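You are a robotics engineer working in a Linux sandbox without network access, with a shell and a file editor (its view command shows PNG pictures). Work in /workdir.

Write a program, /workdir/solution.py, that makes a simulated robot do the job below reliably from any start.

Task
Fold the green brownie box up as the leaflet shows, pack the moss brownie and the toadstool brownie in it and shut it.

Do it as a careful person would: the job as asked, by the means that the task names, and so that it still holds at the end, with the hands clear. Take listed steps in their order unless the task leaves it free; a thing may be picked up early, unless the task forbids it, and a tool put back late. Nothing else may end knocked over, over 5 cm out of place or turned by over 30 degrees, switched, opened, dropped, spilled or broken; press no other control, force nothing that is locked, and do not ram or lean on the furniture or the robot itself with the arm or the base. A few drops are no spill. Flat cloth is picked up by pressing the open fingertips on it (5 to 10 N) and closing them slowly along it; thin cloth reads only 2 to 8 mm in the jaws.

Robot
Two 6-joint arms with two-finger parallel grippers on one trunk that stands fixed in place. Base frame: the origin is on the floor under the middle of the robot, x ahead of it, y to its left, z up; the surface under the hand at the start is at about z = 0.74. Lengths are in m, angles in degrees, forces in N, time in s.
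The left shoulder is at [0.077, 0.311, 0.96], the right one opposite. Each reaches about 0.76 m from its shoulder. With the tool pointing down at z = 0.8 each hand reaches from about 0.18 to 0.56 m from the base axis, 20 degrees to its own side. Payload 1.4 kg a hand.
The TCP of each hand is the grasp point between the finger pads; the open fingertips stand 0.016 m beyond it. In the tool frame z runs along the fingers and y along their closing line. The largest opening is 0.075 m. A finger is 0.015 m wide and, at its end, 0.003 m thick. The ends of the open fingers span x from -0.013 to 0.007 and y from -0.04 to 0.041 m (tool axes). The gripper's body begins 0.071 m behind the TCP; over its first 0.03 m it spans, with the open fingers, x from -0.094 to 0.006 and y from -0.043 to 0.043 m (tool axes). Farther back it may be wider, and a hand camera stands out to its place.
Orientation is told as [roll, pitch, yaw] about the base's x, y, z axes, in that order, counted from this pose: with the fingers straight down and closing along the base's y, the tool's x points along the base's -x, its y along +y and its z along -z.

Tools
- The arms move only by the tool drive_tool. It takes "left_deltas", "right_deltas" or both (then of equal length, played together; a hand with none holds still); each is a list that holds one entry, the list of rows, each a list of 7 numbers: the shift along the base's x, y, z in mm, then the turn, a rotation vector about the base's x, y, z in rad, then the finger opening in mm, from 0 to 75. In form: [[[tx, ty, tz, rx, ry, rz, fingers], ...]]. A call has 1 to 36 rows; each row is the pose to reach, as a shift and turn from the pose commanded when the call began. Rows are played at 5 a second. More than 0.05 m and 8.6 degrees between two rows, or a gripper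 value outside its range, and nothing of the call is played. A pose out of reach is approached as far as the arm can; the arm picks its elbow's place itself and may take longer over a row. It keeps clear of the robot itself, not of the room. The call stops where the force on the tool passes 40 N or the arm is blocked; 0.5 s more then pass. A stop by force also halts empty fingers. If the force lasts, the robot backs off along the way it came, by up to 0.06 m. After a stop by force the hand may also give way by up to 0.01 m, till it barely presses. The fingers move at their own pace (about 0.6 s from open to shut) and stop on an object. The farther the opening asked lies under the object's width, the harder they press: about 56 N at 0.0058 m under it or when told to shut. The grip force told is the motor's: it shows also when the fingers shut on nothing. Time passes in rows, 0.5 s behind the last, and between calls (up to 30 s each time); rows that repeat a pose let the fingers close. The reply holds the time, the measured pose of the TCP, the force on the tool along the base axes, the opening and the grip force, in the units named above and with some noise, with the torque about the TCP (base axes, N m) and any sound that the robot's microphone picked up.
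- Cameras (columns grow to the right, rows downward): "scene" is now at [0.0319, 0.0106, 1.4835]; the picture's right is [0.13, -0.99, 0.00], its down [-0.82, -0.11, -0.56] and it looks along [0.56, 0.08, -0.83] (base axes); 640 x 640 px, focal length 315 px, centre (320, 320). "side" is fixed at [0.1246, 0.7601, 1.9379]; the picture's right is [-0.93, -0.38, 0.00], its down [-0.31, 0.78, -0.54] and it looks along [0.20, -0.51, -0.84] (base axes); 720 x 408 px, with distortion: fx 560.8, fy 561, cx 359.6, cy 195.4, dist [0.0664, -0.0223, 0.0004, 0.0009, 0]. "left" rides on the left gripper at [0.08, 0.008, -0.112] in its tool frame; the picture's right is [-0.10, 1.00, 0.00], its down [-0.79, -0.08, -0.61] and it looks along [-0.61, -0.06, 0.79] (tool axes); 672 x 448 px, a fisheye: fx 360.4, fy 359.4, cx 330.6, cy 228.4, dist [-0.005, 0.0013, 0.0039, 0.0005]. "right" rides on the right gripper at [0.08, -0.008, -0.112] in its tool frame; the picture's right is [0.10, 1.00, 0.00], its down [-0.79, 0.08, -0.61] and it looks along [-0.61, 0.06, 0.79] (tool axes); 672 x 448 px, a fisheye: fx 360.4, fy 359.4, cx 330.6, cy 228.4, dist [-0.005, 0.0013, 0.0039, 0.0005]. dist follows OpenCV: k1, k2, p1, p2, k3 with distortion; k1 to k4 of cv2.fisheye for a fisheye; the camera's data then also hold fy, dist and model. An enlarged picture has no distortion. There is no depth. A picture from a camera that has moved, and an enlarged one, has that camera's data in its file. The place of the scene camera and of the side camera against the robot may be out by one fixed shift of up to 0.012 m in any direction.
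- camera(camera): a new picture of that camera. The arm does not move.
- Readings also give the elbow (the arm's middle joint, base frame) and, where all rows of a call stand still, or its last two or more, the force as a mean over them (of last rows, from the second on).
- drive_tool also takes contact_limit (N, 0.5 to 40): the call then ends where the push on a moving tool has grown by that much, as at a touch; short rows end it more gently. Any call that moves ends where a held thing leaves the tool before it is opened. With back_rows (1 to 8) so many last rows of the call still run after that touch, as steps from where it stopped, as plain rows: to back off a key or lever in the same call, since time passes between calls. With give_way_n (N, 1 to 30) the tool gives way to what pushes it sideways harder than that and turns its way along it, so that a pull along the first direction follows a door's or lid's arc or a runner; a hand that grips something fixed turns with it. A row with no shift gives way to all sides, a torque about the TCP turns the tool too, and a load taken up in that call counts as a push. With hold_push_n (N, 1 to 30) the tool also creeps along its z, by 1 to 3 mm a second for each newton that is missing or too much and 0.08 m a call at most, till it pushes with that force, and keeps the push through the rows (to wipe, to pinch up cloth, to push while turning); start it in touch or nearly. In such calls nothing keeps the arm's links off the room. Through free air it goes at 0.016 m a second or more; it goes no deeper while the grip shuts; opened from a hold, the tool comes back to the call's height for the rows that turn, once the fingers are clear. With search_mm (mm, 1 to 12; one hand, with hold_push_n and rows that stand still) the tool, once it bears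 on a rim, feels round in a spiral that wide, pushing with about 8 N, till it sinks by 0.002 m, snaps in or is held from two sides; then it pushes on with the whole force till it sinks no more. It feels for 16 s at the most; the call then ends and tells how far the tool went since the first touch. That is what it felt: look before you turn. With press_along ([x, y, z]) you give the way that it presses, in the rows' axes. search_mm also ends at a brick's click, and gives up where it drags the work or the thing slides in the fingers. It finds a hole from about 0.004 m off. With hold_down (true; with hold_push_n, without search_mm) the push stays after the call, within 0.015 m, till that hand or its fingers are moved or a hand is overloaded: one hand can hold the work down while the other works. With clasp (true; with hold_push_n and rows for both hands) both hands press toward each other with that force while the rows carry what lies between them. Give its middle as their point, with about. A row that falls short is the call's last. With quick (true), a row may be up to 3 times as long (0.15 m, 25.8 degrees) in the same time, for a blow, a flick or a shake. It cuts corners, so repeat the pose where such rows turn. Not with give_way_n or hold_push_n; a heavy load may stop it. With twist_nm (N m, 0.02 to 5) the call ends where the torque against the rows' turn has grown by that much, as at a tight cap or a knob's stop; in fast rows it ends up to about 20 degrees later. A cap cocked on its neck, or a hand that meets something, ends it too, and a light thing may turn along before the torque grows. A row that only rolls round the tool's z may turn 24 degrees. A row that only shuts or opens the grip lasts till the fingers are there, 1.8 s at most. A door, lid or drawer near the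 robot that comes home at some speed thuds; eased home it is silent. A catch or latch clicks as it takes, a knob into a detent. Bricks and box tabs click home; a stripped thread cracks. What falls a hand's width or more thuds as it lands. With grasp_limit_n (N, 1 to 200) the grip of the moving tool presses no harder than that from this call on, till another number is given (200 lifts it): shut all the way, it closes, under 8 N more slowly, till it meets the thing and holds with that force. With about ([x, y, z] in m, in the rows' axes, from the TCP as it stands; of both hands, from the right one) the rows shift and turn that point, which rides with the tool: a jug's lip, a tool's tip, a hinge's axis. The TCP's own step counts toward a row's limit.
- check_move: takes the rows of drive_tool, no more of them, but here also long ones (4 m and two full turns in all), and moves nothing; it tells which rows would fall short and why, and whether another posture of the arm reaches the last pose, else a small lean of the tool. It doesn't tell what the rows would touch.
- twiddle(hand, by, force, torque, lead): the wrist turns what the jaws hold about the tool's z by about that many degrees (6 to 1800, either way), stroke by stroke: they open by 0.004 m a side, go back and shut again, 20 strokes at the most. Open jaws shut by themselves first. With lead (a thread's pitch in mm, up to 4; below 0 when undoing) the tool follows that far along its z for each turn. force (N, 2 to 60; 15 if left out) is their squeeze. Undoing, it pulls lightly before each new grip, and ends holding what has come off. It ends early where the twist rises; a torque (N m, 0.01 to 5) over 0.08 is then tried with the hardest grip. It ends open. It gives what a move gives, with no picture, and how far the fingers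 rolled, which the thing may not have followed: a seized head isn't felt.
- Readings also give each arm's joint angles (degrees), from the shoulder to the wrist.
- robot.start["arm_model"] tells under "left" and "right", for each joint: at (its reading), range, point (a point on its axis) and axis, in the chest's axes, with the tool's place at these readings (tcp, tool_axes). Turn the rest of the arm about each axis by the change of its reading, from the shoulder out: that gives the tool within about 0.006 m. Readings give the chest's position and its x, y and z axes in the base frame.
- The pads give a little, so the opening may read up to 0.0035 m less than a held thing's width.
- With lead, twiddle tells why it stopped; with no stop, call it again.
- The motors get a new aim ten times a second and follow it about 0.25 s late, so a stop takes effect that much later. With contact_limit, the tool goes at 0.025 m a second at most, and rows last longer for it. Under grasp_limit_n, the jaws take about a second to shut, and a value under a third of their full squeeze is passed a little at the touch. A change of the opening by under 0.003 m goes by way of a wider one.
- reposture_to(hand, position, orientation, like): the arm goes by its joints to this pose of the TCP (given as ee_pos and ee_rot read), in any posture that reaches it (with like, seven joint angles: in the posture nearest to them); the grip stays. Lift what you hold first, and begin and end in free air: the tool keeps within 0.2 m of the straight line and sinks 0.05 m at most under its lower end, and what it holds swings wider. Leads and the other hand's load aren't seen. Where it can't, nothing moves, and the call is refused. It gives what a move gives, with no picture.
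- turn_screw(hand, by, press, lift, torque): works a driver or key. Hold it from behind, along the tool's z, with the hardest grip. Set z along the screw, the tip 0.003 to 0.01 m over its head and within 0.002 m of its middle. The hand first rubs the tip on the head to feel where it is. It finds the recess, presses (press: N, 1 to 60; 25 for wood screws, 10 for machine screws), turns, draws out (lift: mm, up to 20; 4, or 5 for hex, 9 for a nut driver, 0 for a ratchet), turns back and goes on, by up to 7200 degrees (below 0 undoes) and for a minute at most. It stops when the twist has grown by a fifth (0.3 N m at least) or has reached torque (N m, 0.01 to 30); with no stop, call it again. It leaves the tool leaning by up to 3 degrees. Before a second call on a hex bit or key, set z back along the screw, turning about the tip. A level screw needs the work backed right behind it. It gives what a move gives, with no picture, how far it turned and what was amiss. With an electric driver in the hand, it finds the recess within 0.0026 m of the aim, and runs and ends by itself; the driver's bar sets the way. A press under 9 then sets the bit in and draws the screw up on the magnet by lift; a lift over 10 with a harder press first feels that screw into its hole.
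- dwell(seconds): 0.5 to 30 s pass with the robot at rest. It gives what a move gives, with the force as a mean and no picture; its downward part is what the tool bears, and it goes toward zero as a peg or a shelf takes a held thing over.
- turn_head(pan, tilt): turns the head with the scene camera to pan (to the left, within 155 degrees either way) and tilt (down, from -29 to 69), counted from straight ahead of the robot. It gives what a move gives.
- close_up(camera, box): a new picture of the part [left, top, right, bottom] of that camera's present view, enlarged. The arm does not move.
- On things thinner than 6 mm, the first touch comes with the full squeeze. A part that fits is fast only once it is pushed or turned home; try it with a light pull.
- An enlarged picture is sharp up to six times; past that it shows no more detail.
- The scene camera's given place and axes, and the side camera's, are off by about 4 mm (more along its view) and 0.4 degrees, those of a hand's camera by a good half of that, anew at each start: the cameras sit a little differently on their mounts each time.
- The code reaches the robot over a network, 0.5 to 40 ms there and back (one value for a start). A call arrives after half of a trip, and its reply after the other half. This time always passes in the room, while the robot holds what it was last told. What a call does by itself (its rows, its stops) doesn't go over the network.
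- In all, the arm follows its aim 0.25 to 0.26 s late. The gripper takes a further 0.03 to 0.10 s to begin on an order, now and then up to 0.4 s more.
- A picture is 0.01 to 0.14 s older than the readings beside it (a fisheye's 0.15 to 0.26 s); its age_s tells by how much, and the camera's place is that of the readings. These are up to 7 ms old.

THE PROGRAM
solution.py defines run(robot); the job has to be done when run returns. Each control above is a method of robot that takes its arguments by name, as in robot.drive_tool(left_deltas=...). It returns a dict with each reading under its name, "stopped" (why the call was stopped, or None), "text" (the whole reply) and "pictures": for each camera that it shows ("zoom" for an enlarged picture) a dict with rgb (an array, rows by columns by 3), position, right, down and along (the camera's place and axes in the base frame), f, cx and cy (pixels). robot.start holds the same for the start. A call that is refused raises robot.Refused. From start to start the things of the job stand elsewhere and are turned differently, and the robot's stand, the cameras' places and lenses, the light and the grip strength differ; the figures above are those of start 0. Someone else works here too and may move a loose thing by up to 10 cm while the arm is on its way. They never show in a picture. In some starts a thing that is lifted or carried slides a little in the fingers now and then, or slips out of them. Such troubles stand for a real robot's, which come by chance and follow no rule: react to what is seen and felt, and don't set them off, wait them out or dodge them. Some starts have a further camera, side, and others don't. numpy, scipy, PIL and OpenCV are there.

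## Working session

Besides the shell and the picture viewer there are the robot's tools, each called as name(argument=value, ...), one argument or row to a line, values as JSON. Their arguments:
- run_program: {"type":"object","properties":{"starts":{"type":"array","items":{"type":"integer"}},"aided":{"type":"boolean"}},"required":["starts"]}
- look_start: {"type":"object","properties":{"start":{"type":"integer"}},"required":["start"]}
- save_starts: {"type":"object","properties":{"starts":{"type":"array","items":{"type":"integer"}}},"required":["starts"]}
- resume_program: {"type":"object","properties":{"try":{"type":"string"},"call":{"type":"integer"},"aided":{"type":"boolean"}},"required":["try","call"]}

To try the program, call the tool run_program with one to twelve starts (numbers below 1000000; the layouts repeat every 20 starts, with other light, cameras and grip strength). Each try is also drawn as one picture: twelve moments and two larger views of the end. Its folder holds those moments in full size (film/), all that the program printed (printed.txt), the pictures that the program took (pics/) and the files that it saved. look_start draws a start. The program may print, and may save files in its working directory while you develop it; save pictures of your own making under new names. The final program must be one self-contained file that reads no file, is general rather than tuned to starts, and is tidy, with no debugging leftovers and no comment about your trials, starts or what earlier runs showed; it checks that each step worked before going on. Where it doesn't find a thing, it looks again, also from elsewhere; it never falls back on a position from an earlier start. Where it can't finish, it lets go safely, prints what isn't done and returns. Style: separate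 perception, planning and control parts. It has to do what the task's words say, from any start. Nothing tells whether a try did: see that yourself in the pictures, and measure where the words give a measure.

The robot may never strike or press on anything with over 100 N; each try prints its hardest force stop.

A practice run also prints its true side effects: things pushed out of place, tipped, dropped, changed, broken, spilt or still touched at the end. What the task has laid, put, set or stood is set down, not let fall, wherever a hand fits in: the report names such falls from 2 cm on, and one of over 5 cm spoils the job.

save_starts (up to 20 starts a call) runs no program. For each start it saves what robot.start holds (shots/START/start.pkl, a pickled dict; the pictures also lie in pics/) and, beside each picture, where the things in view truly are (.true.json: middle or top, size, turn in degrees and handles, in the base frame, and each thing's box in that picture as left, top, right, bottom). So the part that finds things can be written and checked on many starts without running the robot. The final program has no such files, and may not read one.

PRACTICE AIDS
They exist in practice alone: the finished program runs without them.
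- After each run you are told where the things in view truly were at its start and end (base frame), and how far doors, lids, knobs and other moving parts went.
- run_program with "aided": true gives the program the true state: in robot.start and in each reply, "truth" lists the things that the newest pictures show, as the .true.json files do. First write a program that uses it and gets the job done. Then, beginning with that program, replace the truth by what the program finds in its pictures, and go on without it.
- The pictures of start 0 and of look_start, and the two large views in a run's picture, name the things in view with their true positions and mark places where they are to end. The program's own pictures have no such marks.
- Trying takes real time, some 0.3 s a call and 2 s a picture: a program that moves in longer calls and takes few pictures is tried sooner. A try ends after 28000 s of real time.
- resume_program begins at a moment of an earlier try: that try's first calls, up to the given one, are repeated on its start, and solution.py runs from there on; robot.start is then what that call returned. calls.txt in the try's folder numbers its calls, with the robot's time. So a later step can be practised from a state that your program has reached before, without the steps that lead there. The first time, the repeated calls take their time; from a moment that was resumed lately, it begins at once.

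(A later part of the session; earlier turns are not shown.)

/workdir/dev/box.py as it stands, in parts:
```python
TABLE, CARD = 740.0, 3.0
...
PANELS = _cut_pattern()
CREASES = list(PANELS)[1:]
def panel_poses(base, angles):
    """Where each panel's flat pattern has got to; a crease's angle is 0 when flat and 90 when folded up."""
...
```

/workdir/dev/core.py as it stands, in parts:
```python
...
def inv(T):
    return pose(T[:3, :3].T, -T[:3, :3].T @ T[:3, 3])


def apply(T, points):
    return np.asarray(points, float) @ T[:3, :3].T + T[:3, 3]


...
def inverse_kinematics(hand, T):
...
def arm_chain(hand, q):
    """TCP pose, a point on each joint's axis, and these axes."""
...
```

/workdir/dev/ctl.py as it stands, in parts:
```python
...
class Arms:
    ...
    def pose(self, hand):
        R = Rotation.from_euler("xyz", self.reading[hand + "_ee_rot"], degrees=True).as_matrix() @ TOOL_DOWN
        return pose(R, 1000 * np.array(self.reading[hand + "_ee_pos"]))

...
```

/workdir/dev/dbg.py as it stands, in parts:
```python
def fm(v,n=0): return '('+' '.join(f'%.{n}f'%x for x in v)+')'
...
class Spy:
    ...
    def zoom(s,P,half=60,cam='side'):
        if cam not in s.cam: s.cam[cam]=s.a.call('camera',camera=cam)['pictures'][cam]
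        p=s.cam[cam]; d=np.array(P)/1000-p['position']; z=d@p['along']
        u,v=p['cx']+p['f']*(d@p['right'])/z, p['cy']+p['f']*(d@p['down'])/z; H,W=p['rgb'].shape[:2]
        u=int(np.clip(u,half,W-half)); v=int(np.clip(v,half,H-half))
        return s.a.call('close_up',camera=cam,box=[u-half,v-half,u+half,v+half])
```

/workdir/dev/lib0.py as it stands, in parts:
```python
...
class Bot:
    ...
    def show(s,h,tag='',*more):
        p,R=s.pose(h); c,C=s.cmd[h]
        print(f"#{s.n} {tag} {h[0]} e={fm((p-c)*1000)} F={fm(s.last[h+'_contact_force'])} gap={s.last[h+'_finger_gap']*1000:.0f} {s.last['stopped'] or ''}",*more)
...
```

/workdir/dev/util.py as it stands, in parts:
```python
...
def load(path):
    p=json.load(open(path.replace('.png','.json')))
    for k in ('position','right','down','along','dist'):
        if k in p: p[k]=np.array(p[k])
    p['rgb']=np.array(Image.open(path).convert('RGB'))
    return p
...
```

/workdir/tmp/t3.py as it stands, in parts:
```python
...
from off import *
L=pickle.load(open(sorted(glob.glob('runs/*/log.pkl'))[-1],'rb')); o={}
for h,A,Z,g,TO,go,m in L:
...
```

View /workdir/tmp/m.png

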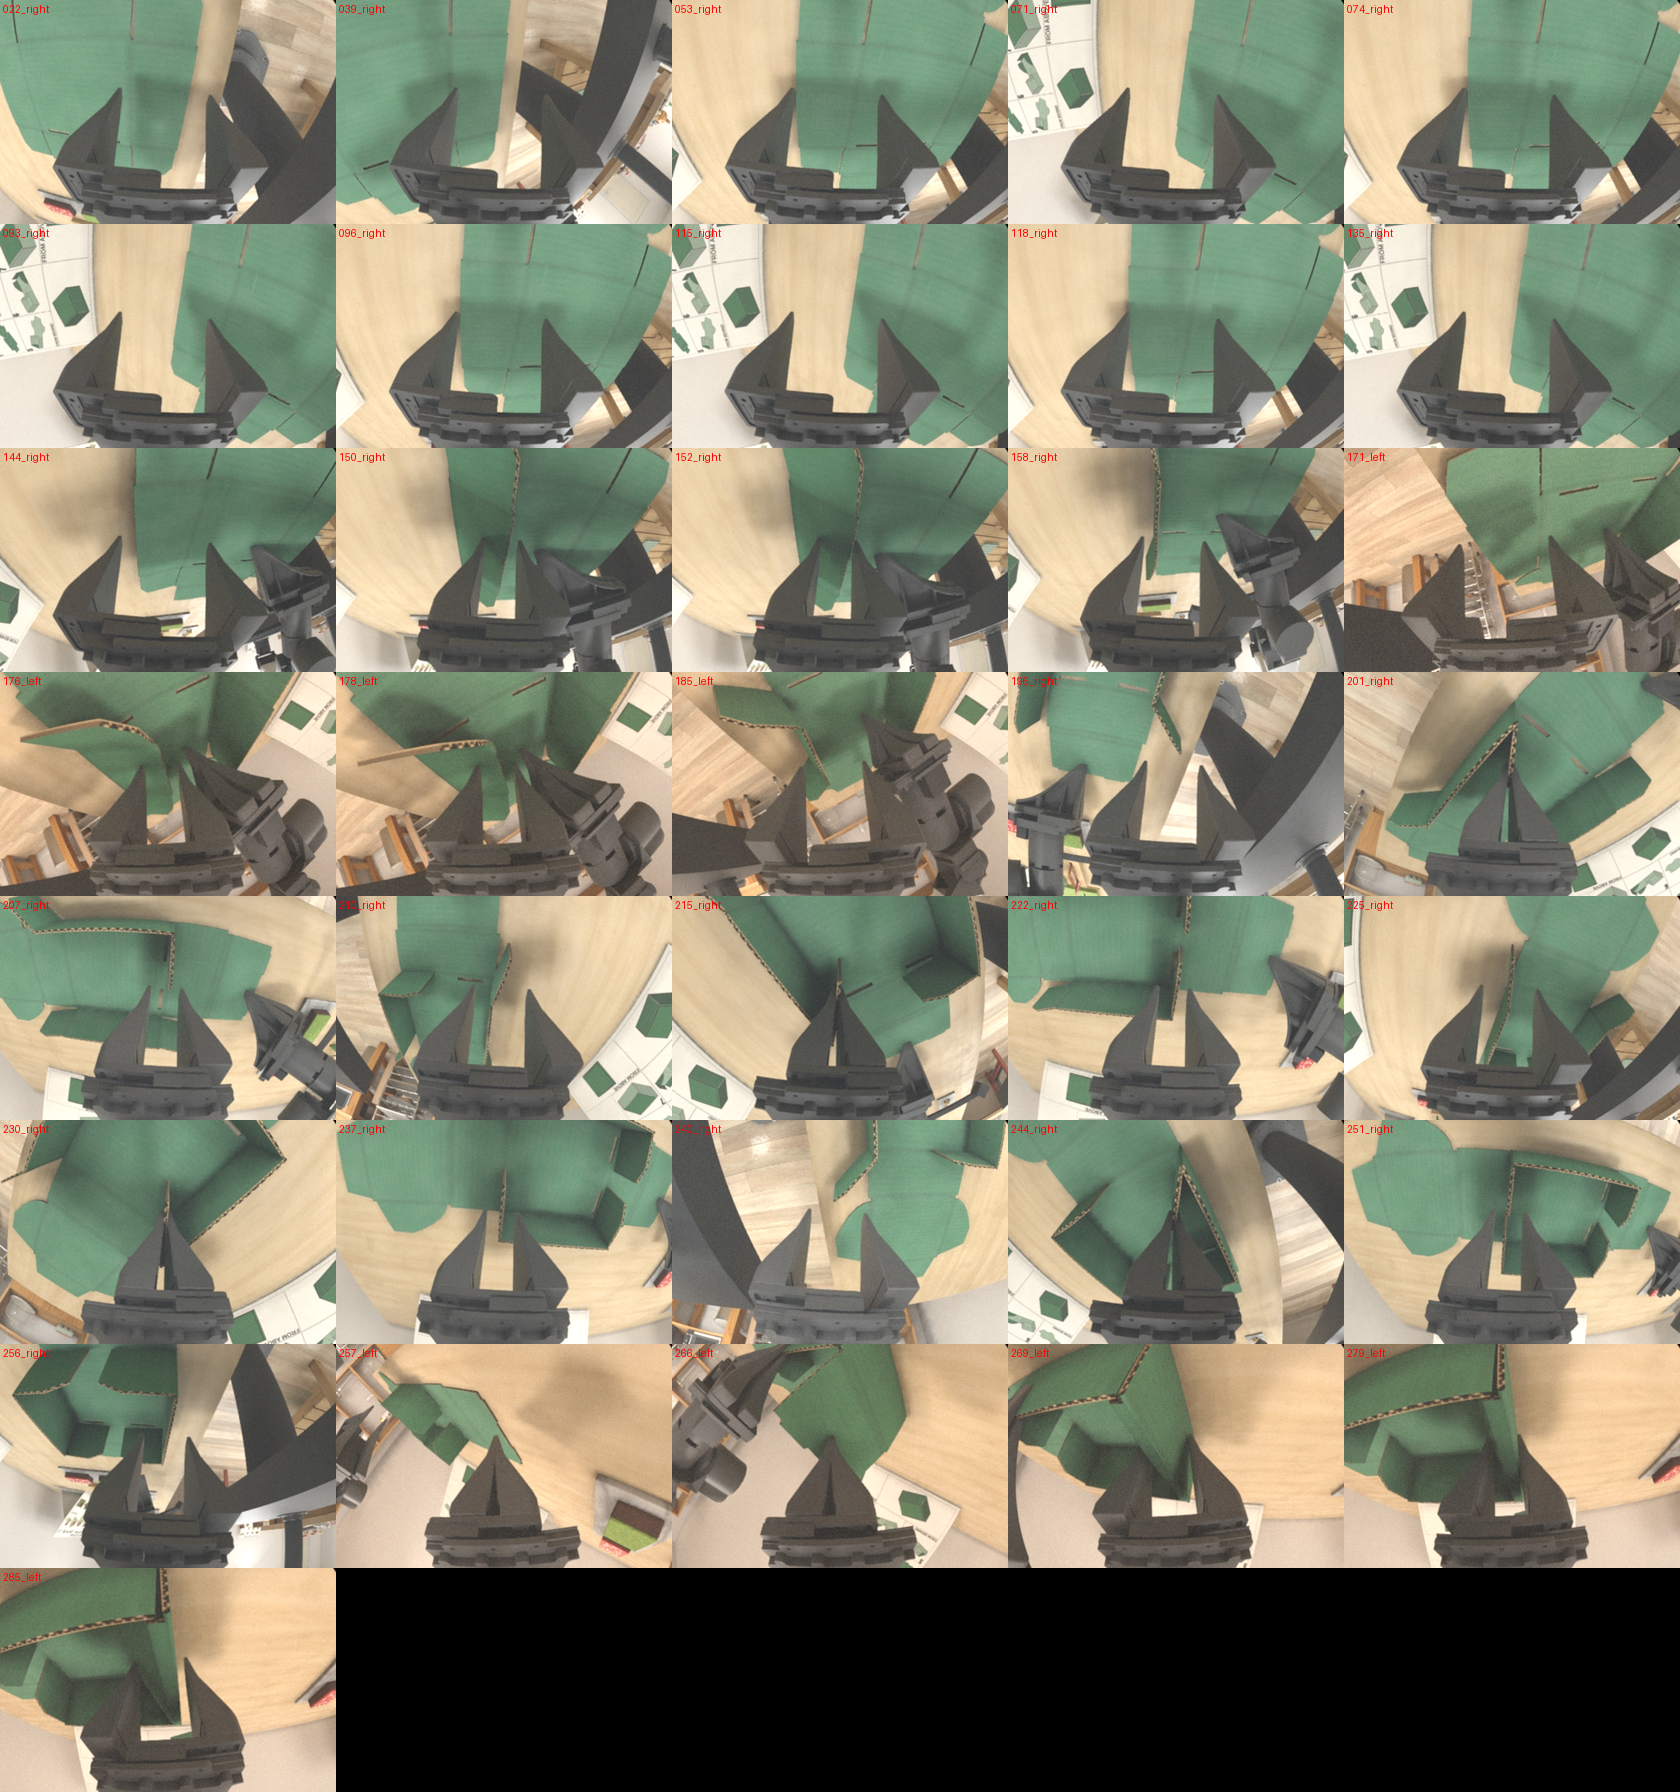

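```bash
cd /workdir/dev; cat > see.py <<'EOF'


def _block(xs, ys, zs):
    return np.array([(x, y, z) for x in xs for y in ys for z in zs], float)


def _rod(a, b, radius):
    a, b = np.asarray(a, float), np.asarray(b, float)
    across = np.linalg.svd((b - a)[None])[2][1:]
    ring = radius * np.array([(np.cos(t), np.sin(t)) for t in np.arange(8) * np.pi / 4]) @ across
    return np.vstack([a + (b - a) * s + ring for s in np.linspace(0, 1, 4)])


FINGER = [(16, -6, 3), (-6, -24, 8), (-28, -50, 14), (-55, -94, 20), (-71, -94, 20)]   # z, back edge's x, thickness


def arm_solids(hand, T, gap):
    """Convex pieces of an arm whose TCP is at T; the fingers and the gripper's body come first."""
    pieces = [np.vstack([_block((6, back), (s * gap / 2, s * (gap / 2 + thick)), (z,))
                         for z, back, thick in FINGER[k:k + 2]]) for k in range(4) for s in (1, -1)]
    pieces += [_block((-94, -44, 6), (-48, 0, 48), (-101, -71)), _rod((-44, 0, -101), (-44, 0, -200), 38),
               _block((-14, 112), (-22, 22), (-140, -105))]
    joints = arm_chain(hand, inverse_kinematics(hand, T))[1]
    return [apply(T, piece) for piece in pieces] + [_rod(joints[k], joints[k + 1], 45) for k in (1, 2, 3)]


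class View:
    """A picture and its camera; `frame` is where the camera is said to be."""

    def __init__(self, picture, neutral):
        self.picture = picture
        self.frame = pose(np.column_stack([picture[k] for k in ("right", "down", "along")]),
                          1000 * np.asarray(picture["position"]))
        self.rgb = cv2.GaussianBlur(picture["rgb"].astype(np.float32), (0, 0), 0.8) + 3
        self.green = np.clip((np.log(self.rgb[..., 1] / self.rgb[..., 0]) - neutral) / 0.2, 0, 1)
        self.clear = np.zeros(self.green.shape, np.uint8)
        self.clear[3:-3, 3:-3] = 1

    def pixels(self, points):
        """Where points given in the camera's frame show."""
        p, depth = self.picture, points[..., 2:]
        if p.get("model") == "fisheye":
            radius = np.linalg.norm(points[..., :2], axis=-1, keepdims=True) + 1e-9
            angle = np.arctan2(radius, depth)
            depth = radius / (angle * np.polyval([*p["dist"][::-1], 1], np.minimum(angle, 1.4) ** 2))
        return points[..., :2] / np.maximum(depth, 1e-3) * [p["f"], p.get("fy", p["f"])] + [p["cx"], p["cy"]]

    def hide(self, solids, margin):
        for solid in solids:
            points = apply(inv(self.frame), solid)
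            points = points[points[:, 2] > 15]
            if len(points) > 2:
                grown = points[:, None] + margin * _block((-1, 1), (-1, 1), (0,))
                outline = cv2.convexHull(np.int32(np.clip(self.pixels(grown).reshape(-1, 2), -5000, 5000)))
                cv2.fillConvexPoly(self.clear, outline, 0)


def sample(image, pixels):
    grid = np.float32(np.clip(pixels, -9, 9999)).reshape(len(pixels), -1, 2)
    return cv2.remap(image, grid, None, cv2.INTER_LINEAR).reshape(pixels.shape[:-1] + image.shape[2:])


def _card_solids():
    """Per panel: bounding planes, which of them show green rather than a cut rim, and points along its edges."""
    planes, green = np.zeros((len(PANELS), 12, 4)), np.ones((len(PANELS), 12), bool)
    planes[..., 3], edges = -1, []
    for k, (name, (_, _, _, outline)) in enumerate(PANELS.items()):
        sides = ConvexHull(outline).equations
        creases = [(*way, offset) for n, (parent, way, offset, _) in PANELS.items() if parent and name in (n, parent)]
        planes[k, :2 + len(sides)] = [(0, 0, 1, -CARD), (0, 0, -1, 0), *np.insert(sides, 2, 0, axis=1)]
        green[k, 2:2 + len(sides)] = [any(min(np.abs(side * [s, s, -s] - c).max() for s in (1, -1)) < 0.01
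                                          for c in creases) for side in sides]
        for a, b in zip(np.array(outline), np.roll(outline, -1, 0)):
            length = np.linalg.norm(b - a)
            count = int(length / 4.5)
            edges += [(k, *(a + (b - a) * (i + 0.5) / count), z, *(b - a) / length, 0)
                      for i in range(count) for z in (0, CARD)]
    edges = np.array(edges)
    return planes, green, edges[:, 0].astype(int), edges[:, 1:4], edges[:, 4:]


PLANES, GREEN_PLANES, EDGE_PANEL, EDGE_POINTS, EDGE_TANGENTS = _card_solids()


def cast(frames, rays):
    """For rays from the origin: how far along each the card is met, and whether it is green there."""
    normals = PLANES[..., :3] @ frames[:, :3, :3].transpose(0, 2, 1)
    heights = PLANES[..., 3] - (normals @ frames[:, :3, 3:])[..., 0]
    rates = np.float32(normals) @ np.float32(rays.T) + np.float32(1e-9)
    crossings = -np.float32(heights)[..., None] / rates
    entries = np.where(rates < 0, crossings, np.float32(-np.inf))
    depth = entries.max(1)
    depth[(depth < 0) | (depth > np.where(rates > 0, crossings, np.float32(np.inf)).min(1))] = np.inf
    panel, ray = depth.argmin(0), np.arange(len(rays))
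    depth = depth[panel, ray]
    return depth, GREEN_PLANES[panel, entries[panel, :, ray].argmax(1)] & np.isfinite(depth)


def green_borders(view, frames):
    """Points of the card's edges where the picture should pass from green to something else.

    frames are the panels' poses in the camera's frame; gives panel numbers, points, pixels and outward normals."""
    R = frames[EDGE_PANEL, :3, :3]
    points = (R @ EDGE_POINTS[..., None])[..., 0] + frames[EDGE_PANEL, :3, 3]
    tangents = (R @ EDGE_TANGENTS[..., None])[..., 0]
    pixels = view.pixels(points)
    along = view.pixels(points + tangents) - pixels
    stretch, distance = np.linalg.norm(along, axis=1), np.linalg.norm(points, axis=1)
    keep = (points[:, 2] > 10) & (sample(view.clear, pixels) > 0) & (stretch * distance > 0.15 * view.picture["f"])
    if not keep.any():
        return EDGE_PANEL[keep], points[keep], pixels[keep], along[keep]
    panel, points, pixels, distance = EDGE_PANEL[keep], points[keep], pixels[keep], distance[keep]
    aside = np.cross(tangents[keep], points)
    aside *= (1.3 * distance / view.picture["f"] / np.linalg.norm(aside, axis=1))[:, None]
    depth, green = (a.reshape(3, -1) for a in cast(frames, np.vstack([points, points + aside, points - aside])))
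    normals = (along[keep] / stretch[keep, None])[:, ::-1] * [1, -1]
    normals *= np.where((((view.pixels(points + aside) - pixels) * normals).sum(1) > 0) == green[2], 1, -1)[:, None]
    keep = (green[1] != green[2]) & (depth[0] > 1 - 2 / distance)
    return panel[keep], points[keep], pixels[keep], normals[keep]


class CardFit:
    """Fits the card to the green borders of one picture.

    place(x) gives the panels' poses in the camera's frame for unknowns x, scaled to be standard normal."""
    SHARE, CLUTTER, INSET = 6.0, 0.15, 0.7

    def __init__(self, view, place, count, seed=0):
        self.view, self.place, self.random = view, place, np.random.default_rng(seed)
        slope = np.dstack(np.gradient(view.green)[::-1])
        self.slope = np.float32(slope * view.clear[..., None])
        self.x, self.spread = np.zeros(count), np.ones(count)
        self.panel, self.found, self.score = np.zeros(0, int), np.zeros(0, bool), -np.inf

    def solve(self, start=None):
        if start is not None:
            self.x = np.array(start, float)
        for scatter, tries, widths in ((1.0, 60, (10, 5, 2.5)), (0.35, 24, (5, 2.5, 1.5)), (0, 1, (2.5, 1.5))):
            self._improve(scatter, tries, widths)
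        return self

    def _improve(self, scatter, tries, widths):
        frames = self.place(self.x)
        panel, points, pixels, normals = green_borders(self.view, frames)
        if len(panel) < 8:
            return
        J = np.column_stack([self._pixel_rates(frames, k, panel, points, pixels, normals) for k in range(len(self.x))])
        reach = int(np.clip(12 + 2.5 * scatter * np.percentile(np.linalg.norm(J, axis=1), 90), 12, 110))
        offsets = np.arange(-reach, reach + 1) - self.INSET
        slope = sample(self.slope, pixels[:, None] + offsets[:, None] * normals[:, None])
        drop = np.maximum(0, -(slope * normals[:, None]).sum(2))
        drop *= (drop / (np.linalg.norm(slope, axis=2) + 1e-6)) ** 6
        steps = self.random.normal(size=(tries, len(self.x))) * scatter * np.linspace(0, 1.3, tries)[:, None] ** 0.5
        rows = np.arange(len(J))
        for width in widths:
            mass = gaussian_filter1d(drop, width, mode="constant") * width * np.sqrt(2 * np.pi)
            pull = width ** 2 * np.gradient(np.log(mass + 1e-4), axis=1)
            for _ in range(5):
                moved = steps @ J.T
                index = np.clip(np.rint(moved), -reach, reach).astype(int)
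                support = np.minimum(mass[rows, index + reach], 1) * (np.abs(moved) < reach)
                weights = support / (support + self.CLUTTER) / (self.SHARE * width ** 2)
                normal = (J.T * weights[:, None]) @ J + np.eye(len(self.x))
                target = (weights * (index + pull[rows, index + reach])) @ J - self.x
                steps = np.linalg.solve(normal, target[..., None])[..., 0]
        scores = np.log((support + self.CLUTTER) / (3 * self.CLUTTER)).sum(1) / self.SHARE
        scores -= ((self.x + steps) ** 2).sum(1) / 2
        best = scores.argmax()
        self.x, self.spread = self.x + steps[best], np.sqrt(np.diag(np.linalg.inv(normal[best])))
        self.panel, self.found, self.score = panel, support[best] > 0.3, scores[best]

    def _pixel_rates(self, frames, k, panel, points, pixels, normals):
        change = (self.place(self.x + 0.01 * np.eye(len(self.x))[k]) @ np.linalg.inv(frames))[panel]
        moved = (change[:, :3, :3] @ points[..., None])[..., 0] + change[:, :3, 3]
        return ((self.view.pixels(moved) - pixels) * normals).sum(1) / 0.01
EOF
cat > vis.py <<'EOF'
import numpy as np, cv2, os, pickle, glob, time, json, sys
from PIL import Image
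from scipy.spatial import ConvexHull
from scipy.ndimage import gaussian_filter1d
D=os.path.dirname(os.path.abspath(__file__))
for f in ('core.py','box.py','ctl.py','dbg.py','see.py'): exec(open(f'{D}/{f}').read())
def neutral_of(rgb):
    p=cv2.GaussianBlur(rgb.astype(np.float32),(0,0),2)[-110:-20,220:450].reshape(-1,3)+3; p=p[p.sum(1)<np.percentile(p.sum(1),60)]
    return float(np.median(np.log(p[:,1]/p[:,0])))
def logs(run):
    d=glob.glob(f'{D}/../runs/{run}*')[0]; L=pickle.load(open(d+'/log.pkl','rb')); out=[]
    for cam in ('left','right','scene'):
        ls=[l for l in L if l['cam']==cam]; fs=sorted(glob.glob(f'{d}/pics/*_{cam}.png'))[::-1]
        for l,f in zip(ls[::-1],fs):
            j=json.load(open(f[:-3]+'json')); assert np.allclose(j['position'],l['pic']['position'],atol=2e-4),f
            l['pic']['rgb']=np.array(Image.open(f).convert('RGB')); l['file']=os.path.basename(f)[:-4]; out.append(l)
    return sorted(out,key=lambda l:l['file'])
def overlay(view,frames,fit=None,before=None,text=''):
    I=view.picture['rgb'].astype(float); I=255*np.clip(I/np.percentile(I,99),0,1)**.8; I[view.clear==0]*=[.7,.7,1]; I=np.uint8(I).copy()
    if before is not None:
        for p in green_borders(view,before)[2]: cv2.circle(I,tuple(np.int32(p.round())),1,(0,80,255),-1)
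    pn,pt,px,n=green_borders(view,frames)
    if len(px):
        o=np.arange(-2,3)-.7; ok=(-(sample(fit.slope,px[:,None]+o[:,None]*n[:,None])*n[:,None]).sum(2)).sum(1)>.3
        for p,k in zip(px,ok): cv2.circle(I,tuple(np.int32(p.round())),2,(255,255,0) if k else (255,0,0),-1)
    cv2.putText(I,text,(4,22),0,.7,(255,0,255),2); return I
def sheet(ims,cols,w):
    ims=[cv2.resize(I,(w,w*I.shape[0]//I.shape[1]),interpolation=cv2.INTER_AREA) for I in ims]; h=max(I.shape[0] for I in ims)
    M=np.zeros((h*((len(ims)+cols-1)//cols),w*cols,3),np.uint8)
    for k,I in enumerate(ims): M[k//cols*h:k//cols*h+I.shape[0],k%cols*w:k%cols*w+w]=I
    cv2.imwrite('/workdir/tmp/m.png',M[...,::-1])
EOF
cat > t1.py <<'EOF'
from vis import *
ims=[]; res=[]
for run in sys.argv[1].split(','):
  for l in logs(run):
    h=l['cam']
    if h=='scene': continue
    v=View(l['pic'],neutral_of(l['pic']['rgb'])); T=l['T'][h]; o='left' if h=='right' else 'right'
    v.hide(arm_solids(h,T,l['gap'][h])[:9],3); v.hide(arm_solids(o,l['T'][o],l['gap'][o]),10)
    B=l.get('Bt',l['B']); ang=l.get('ang',{}); names=[n for n in CREASES if abs(ang.get(n,0))>2]
    def err(x): return pose(Rotation.from_rotvec(np.radians(3*x[3:6])).as_matrix()@T[:3,:3],T[:3,3]+6*x[:3])
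    def place(x):
        C=inv(err(x)@inv(T)@v.frame); a={**ang,**{n:ang[n]+4*d for n,d in zip(names,x[6:])}}
        return np.array(list(panel_poses(C@B,a).values()))
    t=time.time(); f=CardFit(v,place,6+len(names)).solve(); t=time.time()-t
    dq=inverse_kinematics(h,err(f.x))-inverse_kinematics(h,T)
    print(l['file'],l.get('tag','')[:16],'n%d in%.2f %.1fs'%(len(f.found),f.found.mean(),t),'e',fm(f.x[:3]*6),'w',fm(f.x[3:6]*3,1),'s',fm(f.spread[:3]*6,1),'dq',fm(dq,1),' '.join('%s%+.0f'%(''.join(w[0] for w in n.split()),4*d) for n,d,s in zip(names,f.x[6:],f.spread[6:]) if s<.5))
    ims.append(overlay(v,place(f.x),f,place(0*f.x),l['file'])); res.append(dict(run=run,h=h,T=T,true=err(f.x),aim=l.get('aim'),force=l.get('force'),inl=f.found.mean(),n=len(f.found),spread=f.spread[:6],tag=l.get('tag','')))
pickle.dump(res,open('../tmp/res_%s.pkl'%sys.argv[1],'wb'))
a,b=(int(x) for x in sys.argv[2:4]); sheet(ims[a:b],3,560)
EOF
python3 t1.py 038_start13 0 12
```

```text
022_right flip near side n170 in0.69 0.0s e (-5 -3 8) w (-1.3 1.7 -0.1) s (0.4 2.6 1.1) dq (0.1 -0.7 -1.3 4.1 -0.4 -0.1) 
039_right flipped near sid n158 in0.70 0.1s e (7 -2 -10) w (-1.0 0.3 0.9) s (1.5 1.4 2.5) dq (-0.0 2.9 -2.2 -0.0 -1.2 0.4) 
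053_right flip far side n205 in0.65 0.0s e (-4 -2 8) w (-1.5 0.9 0.5) s (0.5 1.2 1.2) dq (0.3 -0.6 -0.3 2.1 -1.2 0.0) ns-0
071_right flipped far side n164 in0.73 0.0s e (-6 -3 -11) w (-1.6 1.3 0.1) s (0.9 1.6 1.4) dq (0.3 1.2 0.9 -0.5 -1.1 0.5) 
074_right flip far side n194 in0.66 0.0s e (-3 -0 7) w (-1.4 0.6 0.8) s (0.5 1.2 1.2) dq (0.6 -0.5 -0.5 1.9 -1.3 0.1) ns-0
093_right flipped far side n155 in0.77 0.0s e (-6 -1 -8) w (-1.3 0.9 0.1) s (1.0 1.7 1.4) dq (0.5 0.9 0.8 -0.4 -1.0 0.2) 
096_right flip far side n211 in0.71 0.0s e (-5 -0 8) w (-1.5 0.8 0.6) s (0.6 1.1 1.0) dq (0.6 -0.7 -0.3 2.2 -1.2 -0.1) ns-0
115_right flipped far side n158 in0.75 0.0s e (-6 -1 -8) w (-1.4 1.0 -0.2) s (1.0 1.7 1.3) dq (0.6 0.9 0.7 -0.2 -1.2 -0.0) 
118_right flip far side n185 in0.69 0.0s e (-5 -1 7) w (-1.6 0.8 0.4) s (0.5 1.2 1.3) dq (0.6 -0.5 -0.2 1.9 -1.3 -0.3) ns-1
135_right flipped far side n136 in0.77 0.0s e (-6 -4 -10) w (-1.6 1.0 -0.6) s (1.4 1.6 2.3) dq (0.4 1.2 0.8 -0.5 -1.5 -0.1) 
144_right held far side n187 in0.83 0.0s e (0 -1 3) w (-0.8 0.3 0.0) s (0.6 3.1 1.2) dq (0.1 0.1 -0.9 1.1 -0.8 -0.2) ns+1 fs+0
150_right top far side n217 in0.83 0.0s e (3 -4 4) w (-0.8 -0.6 0.0) s (0.9 0.9 0.8) dq (-0.3 -0.4 -0.5 0.5 -0.9 0.3) ns+0 fs+0 fbe+1
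152_right top far side n201 in0.82 0.0s e (2 -3 6) w (-0.6 -0.3 0.0) s (0.7 0.9 0.8) dq (-0.2 -0.7 -0.6 1.2 -0.6 0.3) ns+0 fs+0 fbe+0
158_right up far side n217 in0.92 0.0s e (2 -2 -1) w (-0.8 -0.6 0.1) s (1.7 2.8 2.0) dq (0.1 -0.2 0.3 -0.7 -0.8 -0.1) ns+0 fs+0 ffe+1
171_left held near side n209 in0.82 0.0s e (7 8 -2) w (0.5 -0.0 -2.4) s (0.4 0.9 0.9) dq (1.5 -0.3 1.0 0.0 -2.1 -3.3) ns+0
176_left top near side n198 in0.76 0.0s e (2 4 0) w (0.4 -0.5 -2.4) s (0.6 1.1 0.6) dq (0.7 -0.8 1.6 -1.0 -1.8 -2.7) ns-1 nfe+2 nbe+1
178_left top near side n161 in0.86 0.0s e (2 5 0) w (0.4 -0.7 -2.2) s (0.5 1.2 0.5) dq (0.6 -0.8 1.7 -1.1 -1.4 -2.6) ns-1 nfe+3
185_left up near side n176 in0.91 0.0s e (7 6 -9) w (0.8 -0.9 -1.9) s (1.6 0.8 1.0) dq (1.1 0.3 1.8 -1.9 -1.1 -3.0) ns-0 nfe-1
196_right above near front n137 in0.96 0.0s e (1 1 15) w (-0.1 -3.6 0.0) s (2.0 1.4 3.0) dq (1.3 -3.4 0.9 -0.1 -2.5 -1.4) ns-2 nfe+1 fs+2 ffe-0
201_right top near front e n249 in0.94 0.1s e (-0 1 1) w (-0.1 -0.6 4.2) s (0.6 0.9 0.9) dq (0.3 -0.2 -0.2 -0.3 0.1 3.9) ns-0 nbe-0 fs-0 ffe-2
207_right off near front e n356 in0.98 0.1s e (-3 -1 -10) w (-1.6 0.0 0.5) s (0.7 0.6 0.8) dq (0.7 0.8 1.2 -1.3 -1.5 -0.2) ns+0 nfe-0 nbe+0 fs+0 fbe-1
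210_right above far front  n299 in0.80 0.1s e (2 5 12) w (-1.7 2.1 1.9) s (1.7 1.3 3.0) dq (0.9 3.0 -8.2 7.7 -1.0 1.0) ns+2 nfe+1 nbe+0 fs-2 ffe+0 fbe+0
215_right top far front ea n124 in0.82 0.0s e (0 -3 3) w (-0.2 0.4 -2.4) s (2.2 1.9 2.5) dq (-0.6 0.1 -0.9 1.1 0.0 -1.8) ns+0 nfe+0 fs-1 ffe-1
222_right off far front ea n191 in0.97 0.0s e (-3 -0 -14) w (-1.0 0.1 0.1) s (2.2 0.9 0.9) dq (0.5 0.8 1.9 -2.3 -1.0 -0.4) nfe+0 fs+0 ffe+0 fbe-1
225_right above far back e n281 in0.91 0.1s e (3 2 12) w (0.1 0.8 0.2) s (1.2 1.4 2.8) dq (0.3 0.3 -3.5 4.0 0.1 -0.1) ns+2 nbe-2 fs-1 fbe+1
230_right top far back ear n177 in0.98 0.0s e (-2 1 2) w (0.4 0.1 3.5) s (1.5 0.8 1.5) dq (0.3 -0.1 -0.3 0.5 0.1 3.3) ns-0 fs-0 fbe-3
237_right off far back ear n267 in0.88 0.1s e (-2 -2 -9) w (-0.5 0.1 0.5) s (1.3 0.8 0.6) dq (0.0 0.4 1.4 -1.7 -0.5 0.4) ns+0 nfe-1 fs-0 ffe+0 fbe+0
240_right above near back  n236 in0.96 0.0s e (-2 4 12) w (-0.8 -0.2 1.3) s (0.8 0.9 1.9) dq (1.3 -3.0 -0.8 3.3 -0.7 0.0) ns-0 nbe+1 fs+1 fbe+0
244_right top near back ea n294 in0.91 0.1s e (-1 -3 5) w (-0.2 -0.4 -2.4) s (0.7 0.6 1.1) dq (-0.5 -1.0 -0.0 0.7 -0.5 -2.0) ns+0 nbe-1 fs-0 fbe-0
251_right off near back ea n475 in0.96 0.1s e (-4 1 -7) w (-0.4 -0.2 -0.2) s (0.6 0.6 0.6) dq (0.4 -0.1 1.9 -2.0 -0.4 -0.6) ns+0 nfe+1 nbe+0 fs+0 ffe+0 fbe+0
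256_right above side n182 in0.96 0.0s e (0 -4 3) w (-0.7 0.5 0.1) s (0.9 1.2 1.3) dq (-0.6 -0.0 -1.0 1.9 -0.6 0.8) ns-0 nbe-0 fs-0 fbe-0
257_left before wall n317 in0.87 0.1s e (1 10 -2) w (0.2 -0.1 -2.1) s (1.3 1.7 1.0) dq (1.9 0.2 -0.5 2.1 -2.5 -3.6) ns-0 fs+1
266_left wall up n89 in0.91 0.0s e (0 13 -5) w (1.1 -1.1 -2.1) s (1.0 1.6 0.8) dq (1.1 -0.8 1.7 0.2 -1.3 -3.5) fw-1 ns-0
269_left rolled n166 in0.86 0.1s e (-3 6 -0) w (-0.8 0.8 -3.6) s (0.5 0.5 0.7) dq (0.8 -2.2 4.5 -3.0 -3.0 -3.4) fw+0 ns+0 fs-0 fbe-1
279_left shut n186 in0.91 0.1s e (-2 10 -3) w (0.8 1.4 -2.1) s (0.7 0.4 0.9) dq (0.7 -4.0 8.5 -3.8 -1.4 -2.6) fw+1 ns+0 fs-0 fbe-1
285_left eased n217 in0.87 0.1s e (-4 9 -3) w (1.0 1.3 -2.0) s (0.5 0.3 0.8) dq (0.4 -3.7 7.9 -3.4 -1.1 -2.3) fw+1 ns+0 fs-0 fbe-1
```

View /workdir/tmp/m.png

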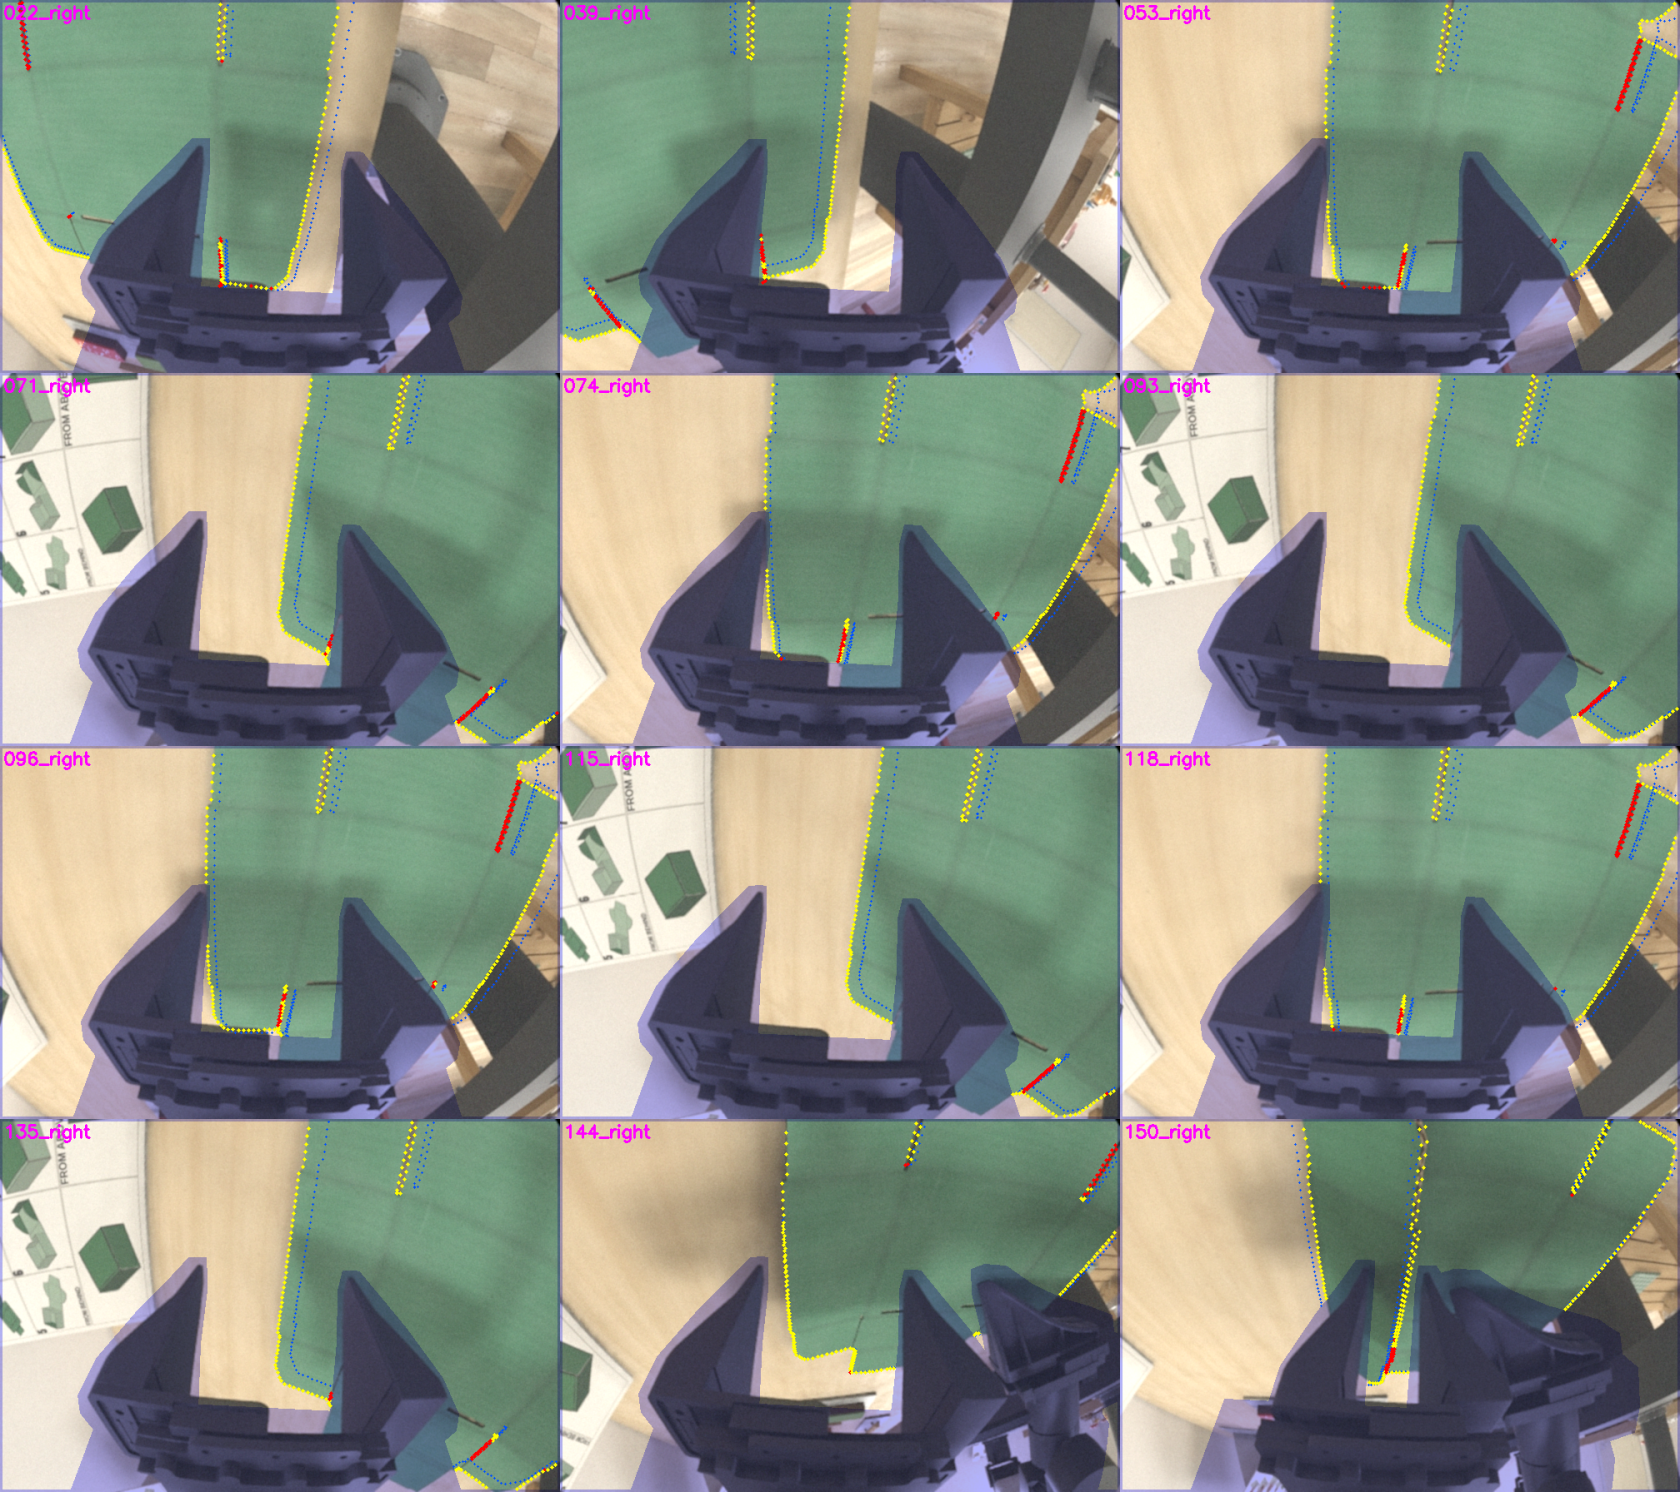

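```bash
cd /workdir/dev; cat e14.py; python3 t1.py 027_start0,027_start4,027_start6,027_start9 0 12 | cut -c1-130; python3 t1.py 046_start13 0 12 | cut -c1-170
```

```text
import pickle
def run(robot):
    s=Lab(robot); a=s.a; log=[]
    def snap(cam):
        r=a.call('camera',camera=cam); p=r['pictures'][cam]
        log.append(dict(cam=cam,pic={k:v for k,v in p.items() if k!='rgb'},B=s.B,T={h:a.pose(h) for h in HANDS},gap={h:a.gap(h) for h in HANDS},aim=dict(a.aim),q={h:a.reading[h+'_joint angles'] for h in HANDS}))
    a.move(pace=45,spin=8,left=[Step(at([250,420,940],grip(30,0,0)))],right=[Step(at([150,-560,940],grip(-70,0,0)))])
    a.call('turn_head',pan=-8,tilt=62); snap('scene')
    for h,P,R in (('right',[0,-200,110],O(0,0,0)),('right',[100,0,30],O(0,-5,90)),('right',[-100,0,30],O(0,5,90)),('right',[0,0,110],O(25,0,45)),('right',[-60,100,70],O(0,0,-30)),('right',[60,-100,70],O(0,0,-90)),
                  ('left',[0,170,30],O(0,10,0)),('left',[0,80,110],O(-25,0,-90)),('left',[-100,40,40],O(-25,0,-45))):
        T=s.B@at(P,R)
        if h=='left' and len(log)==7: a.move(pace=45,spin=8,right=[Step(at([250,-400,940],grip(0,0,0)))])
        if joint_margin(inverse_kinematics(h,T))<3 or apart(arm_chain(h,inverse_kinematics(h,T))[0],T)[0]>1: log.append(None); continue
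        try: a.move(pace=45,spin=8,**{h:[Step(T)]})
        except Blocked as e: print('blocked',P)
        snap(h)
    pickle.dump(log,open('log.pkl','wb'))
347_left over wall n334 in0.84 0.1s e (-2 6 16) w (-0.3 1.0 -2.7) s (1.0 0.7 1.3) dq (0.8 -2.1 0.1 1.9 -1.8 -3.2) fw+0 ns+0 fs+1 fbe+0
355_right before far wing n112 in0.82 0.0s e (-8 9 -3) w (-1.2 0.8 -0.3) s (4.5 2.7 2.5) dq (1.0 -3.0 3.3 -1.8 -1.5 -1.9) 
358_right before far wing n73 in0.82 0.0s e (-3 -4 -1) w (1.2 1.0 1.2) s (4.9 3.7 3.3) dq (-0.9 2.0 -2.0 3.5 0.9 2.9) 
361_right grasped far wing n78 in0.87 0.0s e (-3 -1 -0) w (-0.7 0.3 -0.3) s (3.6 2.2 3.3) dq (-0.0 -0.7 0.6 0.1 -0.8 -0.1) 
366_right raised n67 in0.99 0.0s e (-3 -0 -1) w (-1.1 -0.1 0.2) s (3.1 4.0 4.4) dq (0.5 -0.7 1.2 -0.4 -1.1 -0.2) fw+0
368_right twisted n387 in0.64 0.1s e (2 -2 3) w (0.1 0.9 -2.0) s (1.8 2.5 3.1) dq (-0.4 0.7 -1.5 1.3 -0.0 -1.7) bw-0 l-0 f+3 nbe+0 fs-1 fw-3 fbe-1
375_right off n355 in0.65 0.1s e (0 -2 -2) w (-1.2 -0.6 0.9) s (2.1 3.0 3.2) dq (0.3 -0.3 0.8 -0.6 -1.0 1.0) bw+0 l-2 f+3 ns+1 fs+1 fw+1
378_right before near wing n97 in0.92 0.0s e (-0 -6 -2) w (-1.1 -0.7 0.3) s (3.8 4.0 5.5) dq (0.3 -1.2 0.6 1.2 -0.8 0.5) f+0 ns+0
381_right before near wing n102 in0.81 0.0s e (1 -7 -2) w (-1.1 -0.7 -0.1) s (3.0 3.5 5.3) dq (-0.8 -1.1 0.7 0.9 -0.6 1.1) bw-0 f+2 ns-0
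384_right grasped near win n108 in0.95 0.0s e (3 -4 -0) w (0.5 -0.9 0.5) s (1.8 3.1 4.8) dq (-1.8 -2.1 1.1 -0.3 0.7 2.3) bw-0 l-1 f+0 ns+0
387_right twisted n241 in0.68 0.1s e (-6 1 3) w (-1.1 -1.3 1.7) s (2.1 2.2 3.1) dq (0.9 -1.9 0.7 0.4 -0.9 1.1) bw+0 l-1 f+2 ns+1
394_right off n343 in0.83 0.1s e (1 -1 -4) w (-0.2 -1.0 -0.4) s (1.8 2.4 1.8) dq (0.2 -0.9 1.7 -1.7 -0.8 -0.4) bw+1 l-1 ns+1 nw+1 fs+1 fw-2
401_right before flap n297 in0.63 0.1s e (-6 6 1) w (-1.0 0.9 1.9) s (2.0 3.4 3.7) dq (0.9 -0.9 0.6 1.0 -1.6 0.9) bw-2 l+1 nw+1
404_right before flap n295 in0.76 0.1s e (-7 -1 -1) w (-0.1 0.2 0.2) s (1.5 3.1 3.0) dq (-0.7 -0.3 0.8 0.7 -0.3 1.4) bw+1 l-2 nw+1
407_right grasped flap n229 in0.80 0.1s e (-6 -3 -2) w (-0.1 0.1 -0.4) s (1.4 2.7 2.8) dq (-0.8 -0.6 1.4 -0.3 -0.2 0.7) bw+1 l-2 nw+0
410_right folded n269 in0.92 0.1s e (-5 2 3) w (1.2 -1.4 0.3) s (0.5 1.4 1.2) dq (0.4 -2.5 2.3 -1.5 0.5 -0.1) bw-1 l+0 f-0 nw-1 nbe-2 fs+1 fbe-1
416_right off n288 in0.92 0.1s e (-6 0 -7) w (-0.4 -0.2 -0.2) s (1.3 2.6 2.0) dq (0.3 -1.1 2.9 -1.9 -0.6 -0.3) bw-1 f-0 ns-0 nw-0 nbe-1 fs+1 fbe-0
423_left over moss browni n87 in0.99 0.0s e (-2 2 1) w (-0.0 0.8 -1.0) s (5.1 3.9 4.4) dq (0.3 -0.0 -0.2 0.8 -0.7 -1.2) 
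428_left carry n97 in0.79 0.0s e (6 4 -0) w (-0.5 -0.6 -0.2) s (1.6 2.1 1.6) dq (0.8 -0.8 1.6 -1.3 -0.0 -1.0) ns+1 fs+1
430_left lower n126 in0.92 0.0s e (5 9 2) w (-0.4 0.4 -1.1) s (0.6 0.5 0.8) dq (1.3 -0.9 1.1 0.4 -0.9 -2.3) fw-0 ns+1 fs+0
435_left placed n99 in0.78 0.0s e (5 5 -16) w (1.3 0.3 -0.3) s (1.2 1.3 1.7) dq (0.6 2.4 -1.1 0.2 0.5 -1.0) fw+1 ns-3 fs-2
438_left over toadstool b n0 innan 0.0s e (0 0 0) w (0.0 0.0 0.0) s (6.0 6.0 6.0) dq (0.0 0.0 0.0 0.0 0.0 0.0) 
443_left carry n104 in0.76 0.0s e (3 8 -0) w (0.8 -0.4 -1.4) s (1.8 1.8 3.1) dq (0.6 -1.0 2.0 -0.3 0.2 -2.2) fw+0 ns+0 fs-1
446_left lower n110 in0.89 0.0s e (6 5 15) w (-1.0 0.1 -2.0) s (0.5 0.7 1.2) dq (1.2 -1.4 -0.6 1.9 -1.5 -2.9) fw+0 ns+1 fs+1
451_left placed n122 in0.93 0.0s e (8 2 -5) w (-0.9 -1.0 -2.1) s (1.8 1.7 1.5) dq (0.8 -0.6 2.4 -2.6 -0.9 -2.9) fw-1 ns-0 fs+1
454_left fence n315 in0.89 0.1s e (-7 10 -4) w (0.5 -0.3 -2.0) s (0.6 1.5 1.0) dq (1.0 -0.3 0.6 2.8 -1.8 -4.1) bw+1 ns+0 nw+0 fw+1
457_right behind n91 in0.32 0.0s e (-5 -2 -3) w (-1.5 0.9 -0.1) s (3.1 3.1 4.0) dq (-0.2 -1.1 1.9 -1.9 -1.7 -1.4) 
469_right pushed n77 in0.90 0.0s e (-1 -3 -1) w (-1.1 0.0 -0.5) s (1.4 3.0 2.2) dq (-0.1 -0.6 0.5 0.0 -1.1 -0.0) l-1
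471_left front n184 in0.71 0.1s e (-2 3 -9) w (3.8 -1.1 -2.3) s (2.6 1.8 3.3) dq (-0.2 -0.2 -2.4 8.6 1.0 -7.4) bw+0 f-0 ns+1 nw+0
474_left front n203 in0.75 0.1s e (-5 17 -1) w (2.3 -1.1 -1.7) s (0.9 1.6 2.7) dq (1.9 -2.5 0.7 6.6 -1.6 -6.4) bw+1 l-0 f-0 ns+1 nw+0
477_left flap n208 in0.65 0.1s e (-5 8 -4) w (1.4 -1.3 -1.1) s (0.9 1.1 1.8) dq (0.7 -0.9 1.0 2.1 -0.6 -3.8) bw+1 l-2 f+0 ns+1 nw+1
480_left flap n225 in0.73 0.1s e (-3 10 -4) w (0.7 -1.5 -0.8) s (0.7 1.0 1.1) dq (1.2 -0.4 1.2 0.5 -1.1 -3.2) fw+1 bw+2 l-2 f+0 ns+0 nw+0
483_left flap n223 in0.86 0.1s e (-2 10 -4) w (0.4 -1.8 -0.7) s (0.6 0.9 0.9) dq (1.2 -0.2 1.4 -0.4 -1.0 -2.9) fw+2 bw+1 l-2 ns+0 nw+0
486_left flap n207 in0.83 0.1s e (-2 10 -5) w (0.7 -1.7 -0.6) s (0.6 0.9 0.9) dq (1.1 -0.2 1.4 -0.1 -0.8 -3.1) fw+1 bw+1 l-1 ns+0 nw+1
490_left flap n204 in0.79 0.1s e (-1 10 -4) w (0.1 -1.7 -1.5) s (0.5 0.9 0.7) dq (1.4 0.3 0.5 0.2 -2.0 -3.3) fw+2 bw+0 l-0 ns+0
494_left over lid n94 in0.83 0.0s e (1 3 2) w (-1.0 -0.8 -2.4) s (1.3 2.7 2.8) dq (0.8 -0.4 0.7 -1.1 -2.1 -2.5) fw+0 bw+0Traceback (most recent call last):
  File "/workdir/dev/t1.py", line 4, in <module>
    for l in logs(run):
             ~~~~^^^^^
  File "/workdir/dev/vis.py", line 13, in logs
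    ls=[l for l in L if l['cam']==cam]; fs=sorted(glob.glob(f'{d}/pics/*_{cam}.png'))[::-1]
                        ~^^^^^^^
TypeError: 'NoneType' object is not subscriptable
/workdir/dev/t1.py:16: RuntimeWarning: Mean of empty slice.
  print(l['file'],l.get('tag','')[:16],'n%d in%.2f %.1fs'%(len(f.found),f.found.mean(),t),'e',fm(f.x[:3]*6),'w',fm(f.x[3:6]*3,1),'s',fm(f.spread[:3]*6,1),'dq',fm(dq,1),' '.join('%s%+.0f'%(''.join(w[0] for w in n.split()),4*d) for n,d,s in zip(names,f.x[6:],f.spread[6:]) if s<.5))
numpy/_core/_methods.py:144: RuntimeWarning: invalid value encountered in scalar divide
  ret = ret.dtype.type(ret / rcount)
/workdir/dev/t1.py:17: RuntimeWarning: Mean of empty slice.
  ims.append(overlay(v,place(f.x),f,place(0*f.x),l['file'])); res.append(dict(run=run,h=h,T=T,true=err(f.x),aim=l.get('aim'),force=l.get('force'),inl=f.found.mean(),n=len(f.found),spread=f.spread[:6],tag=l.get('tag','')))
```

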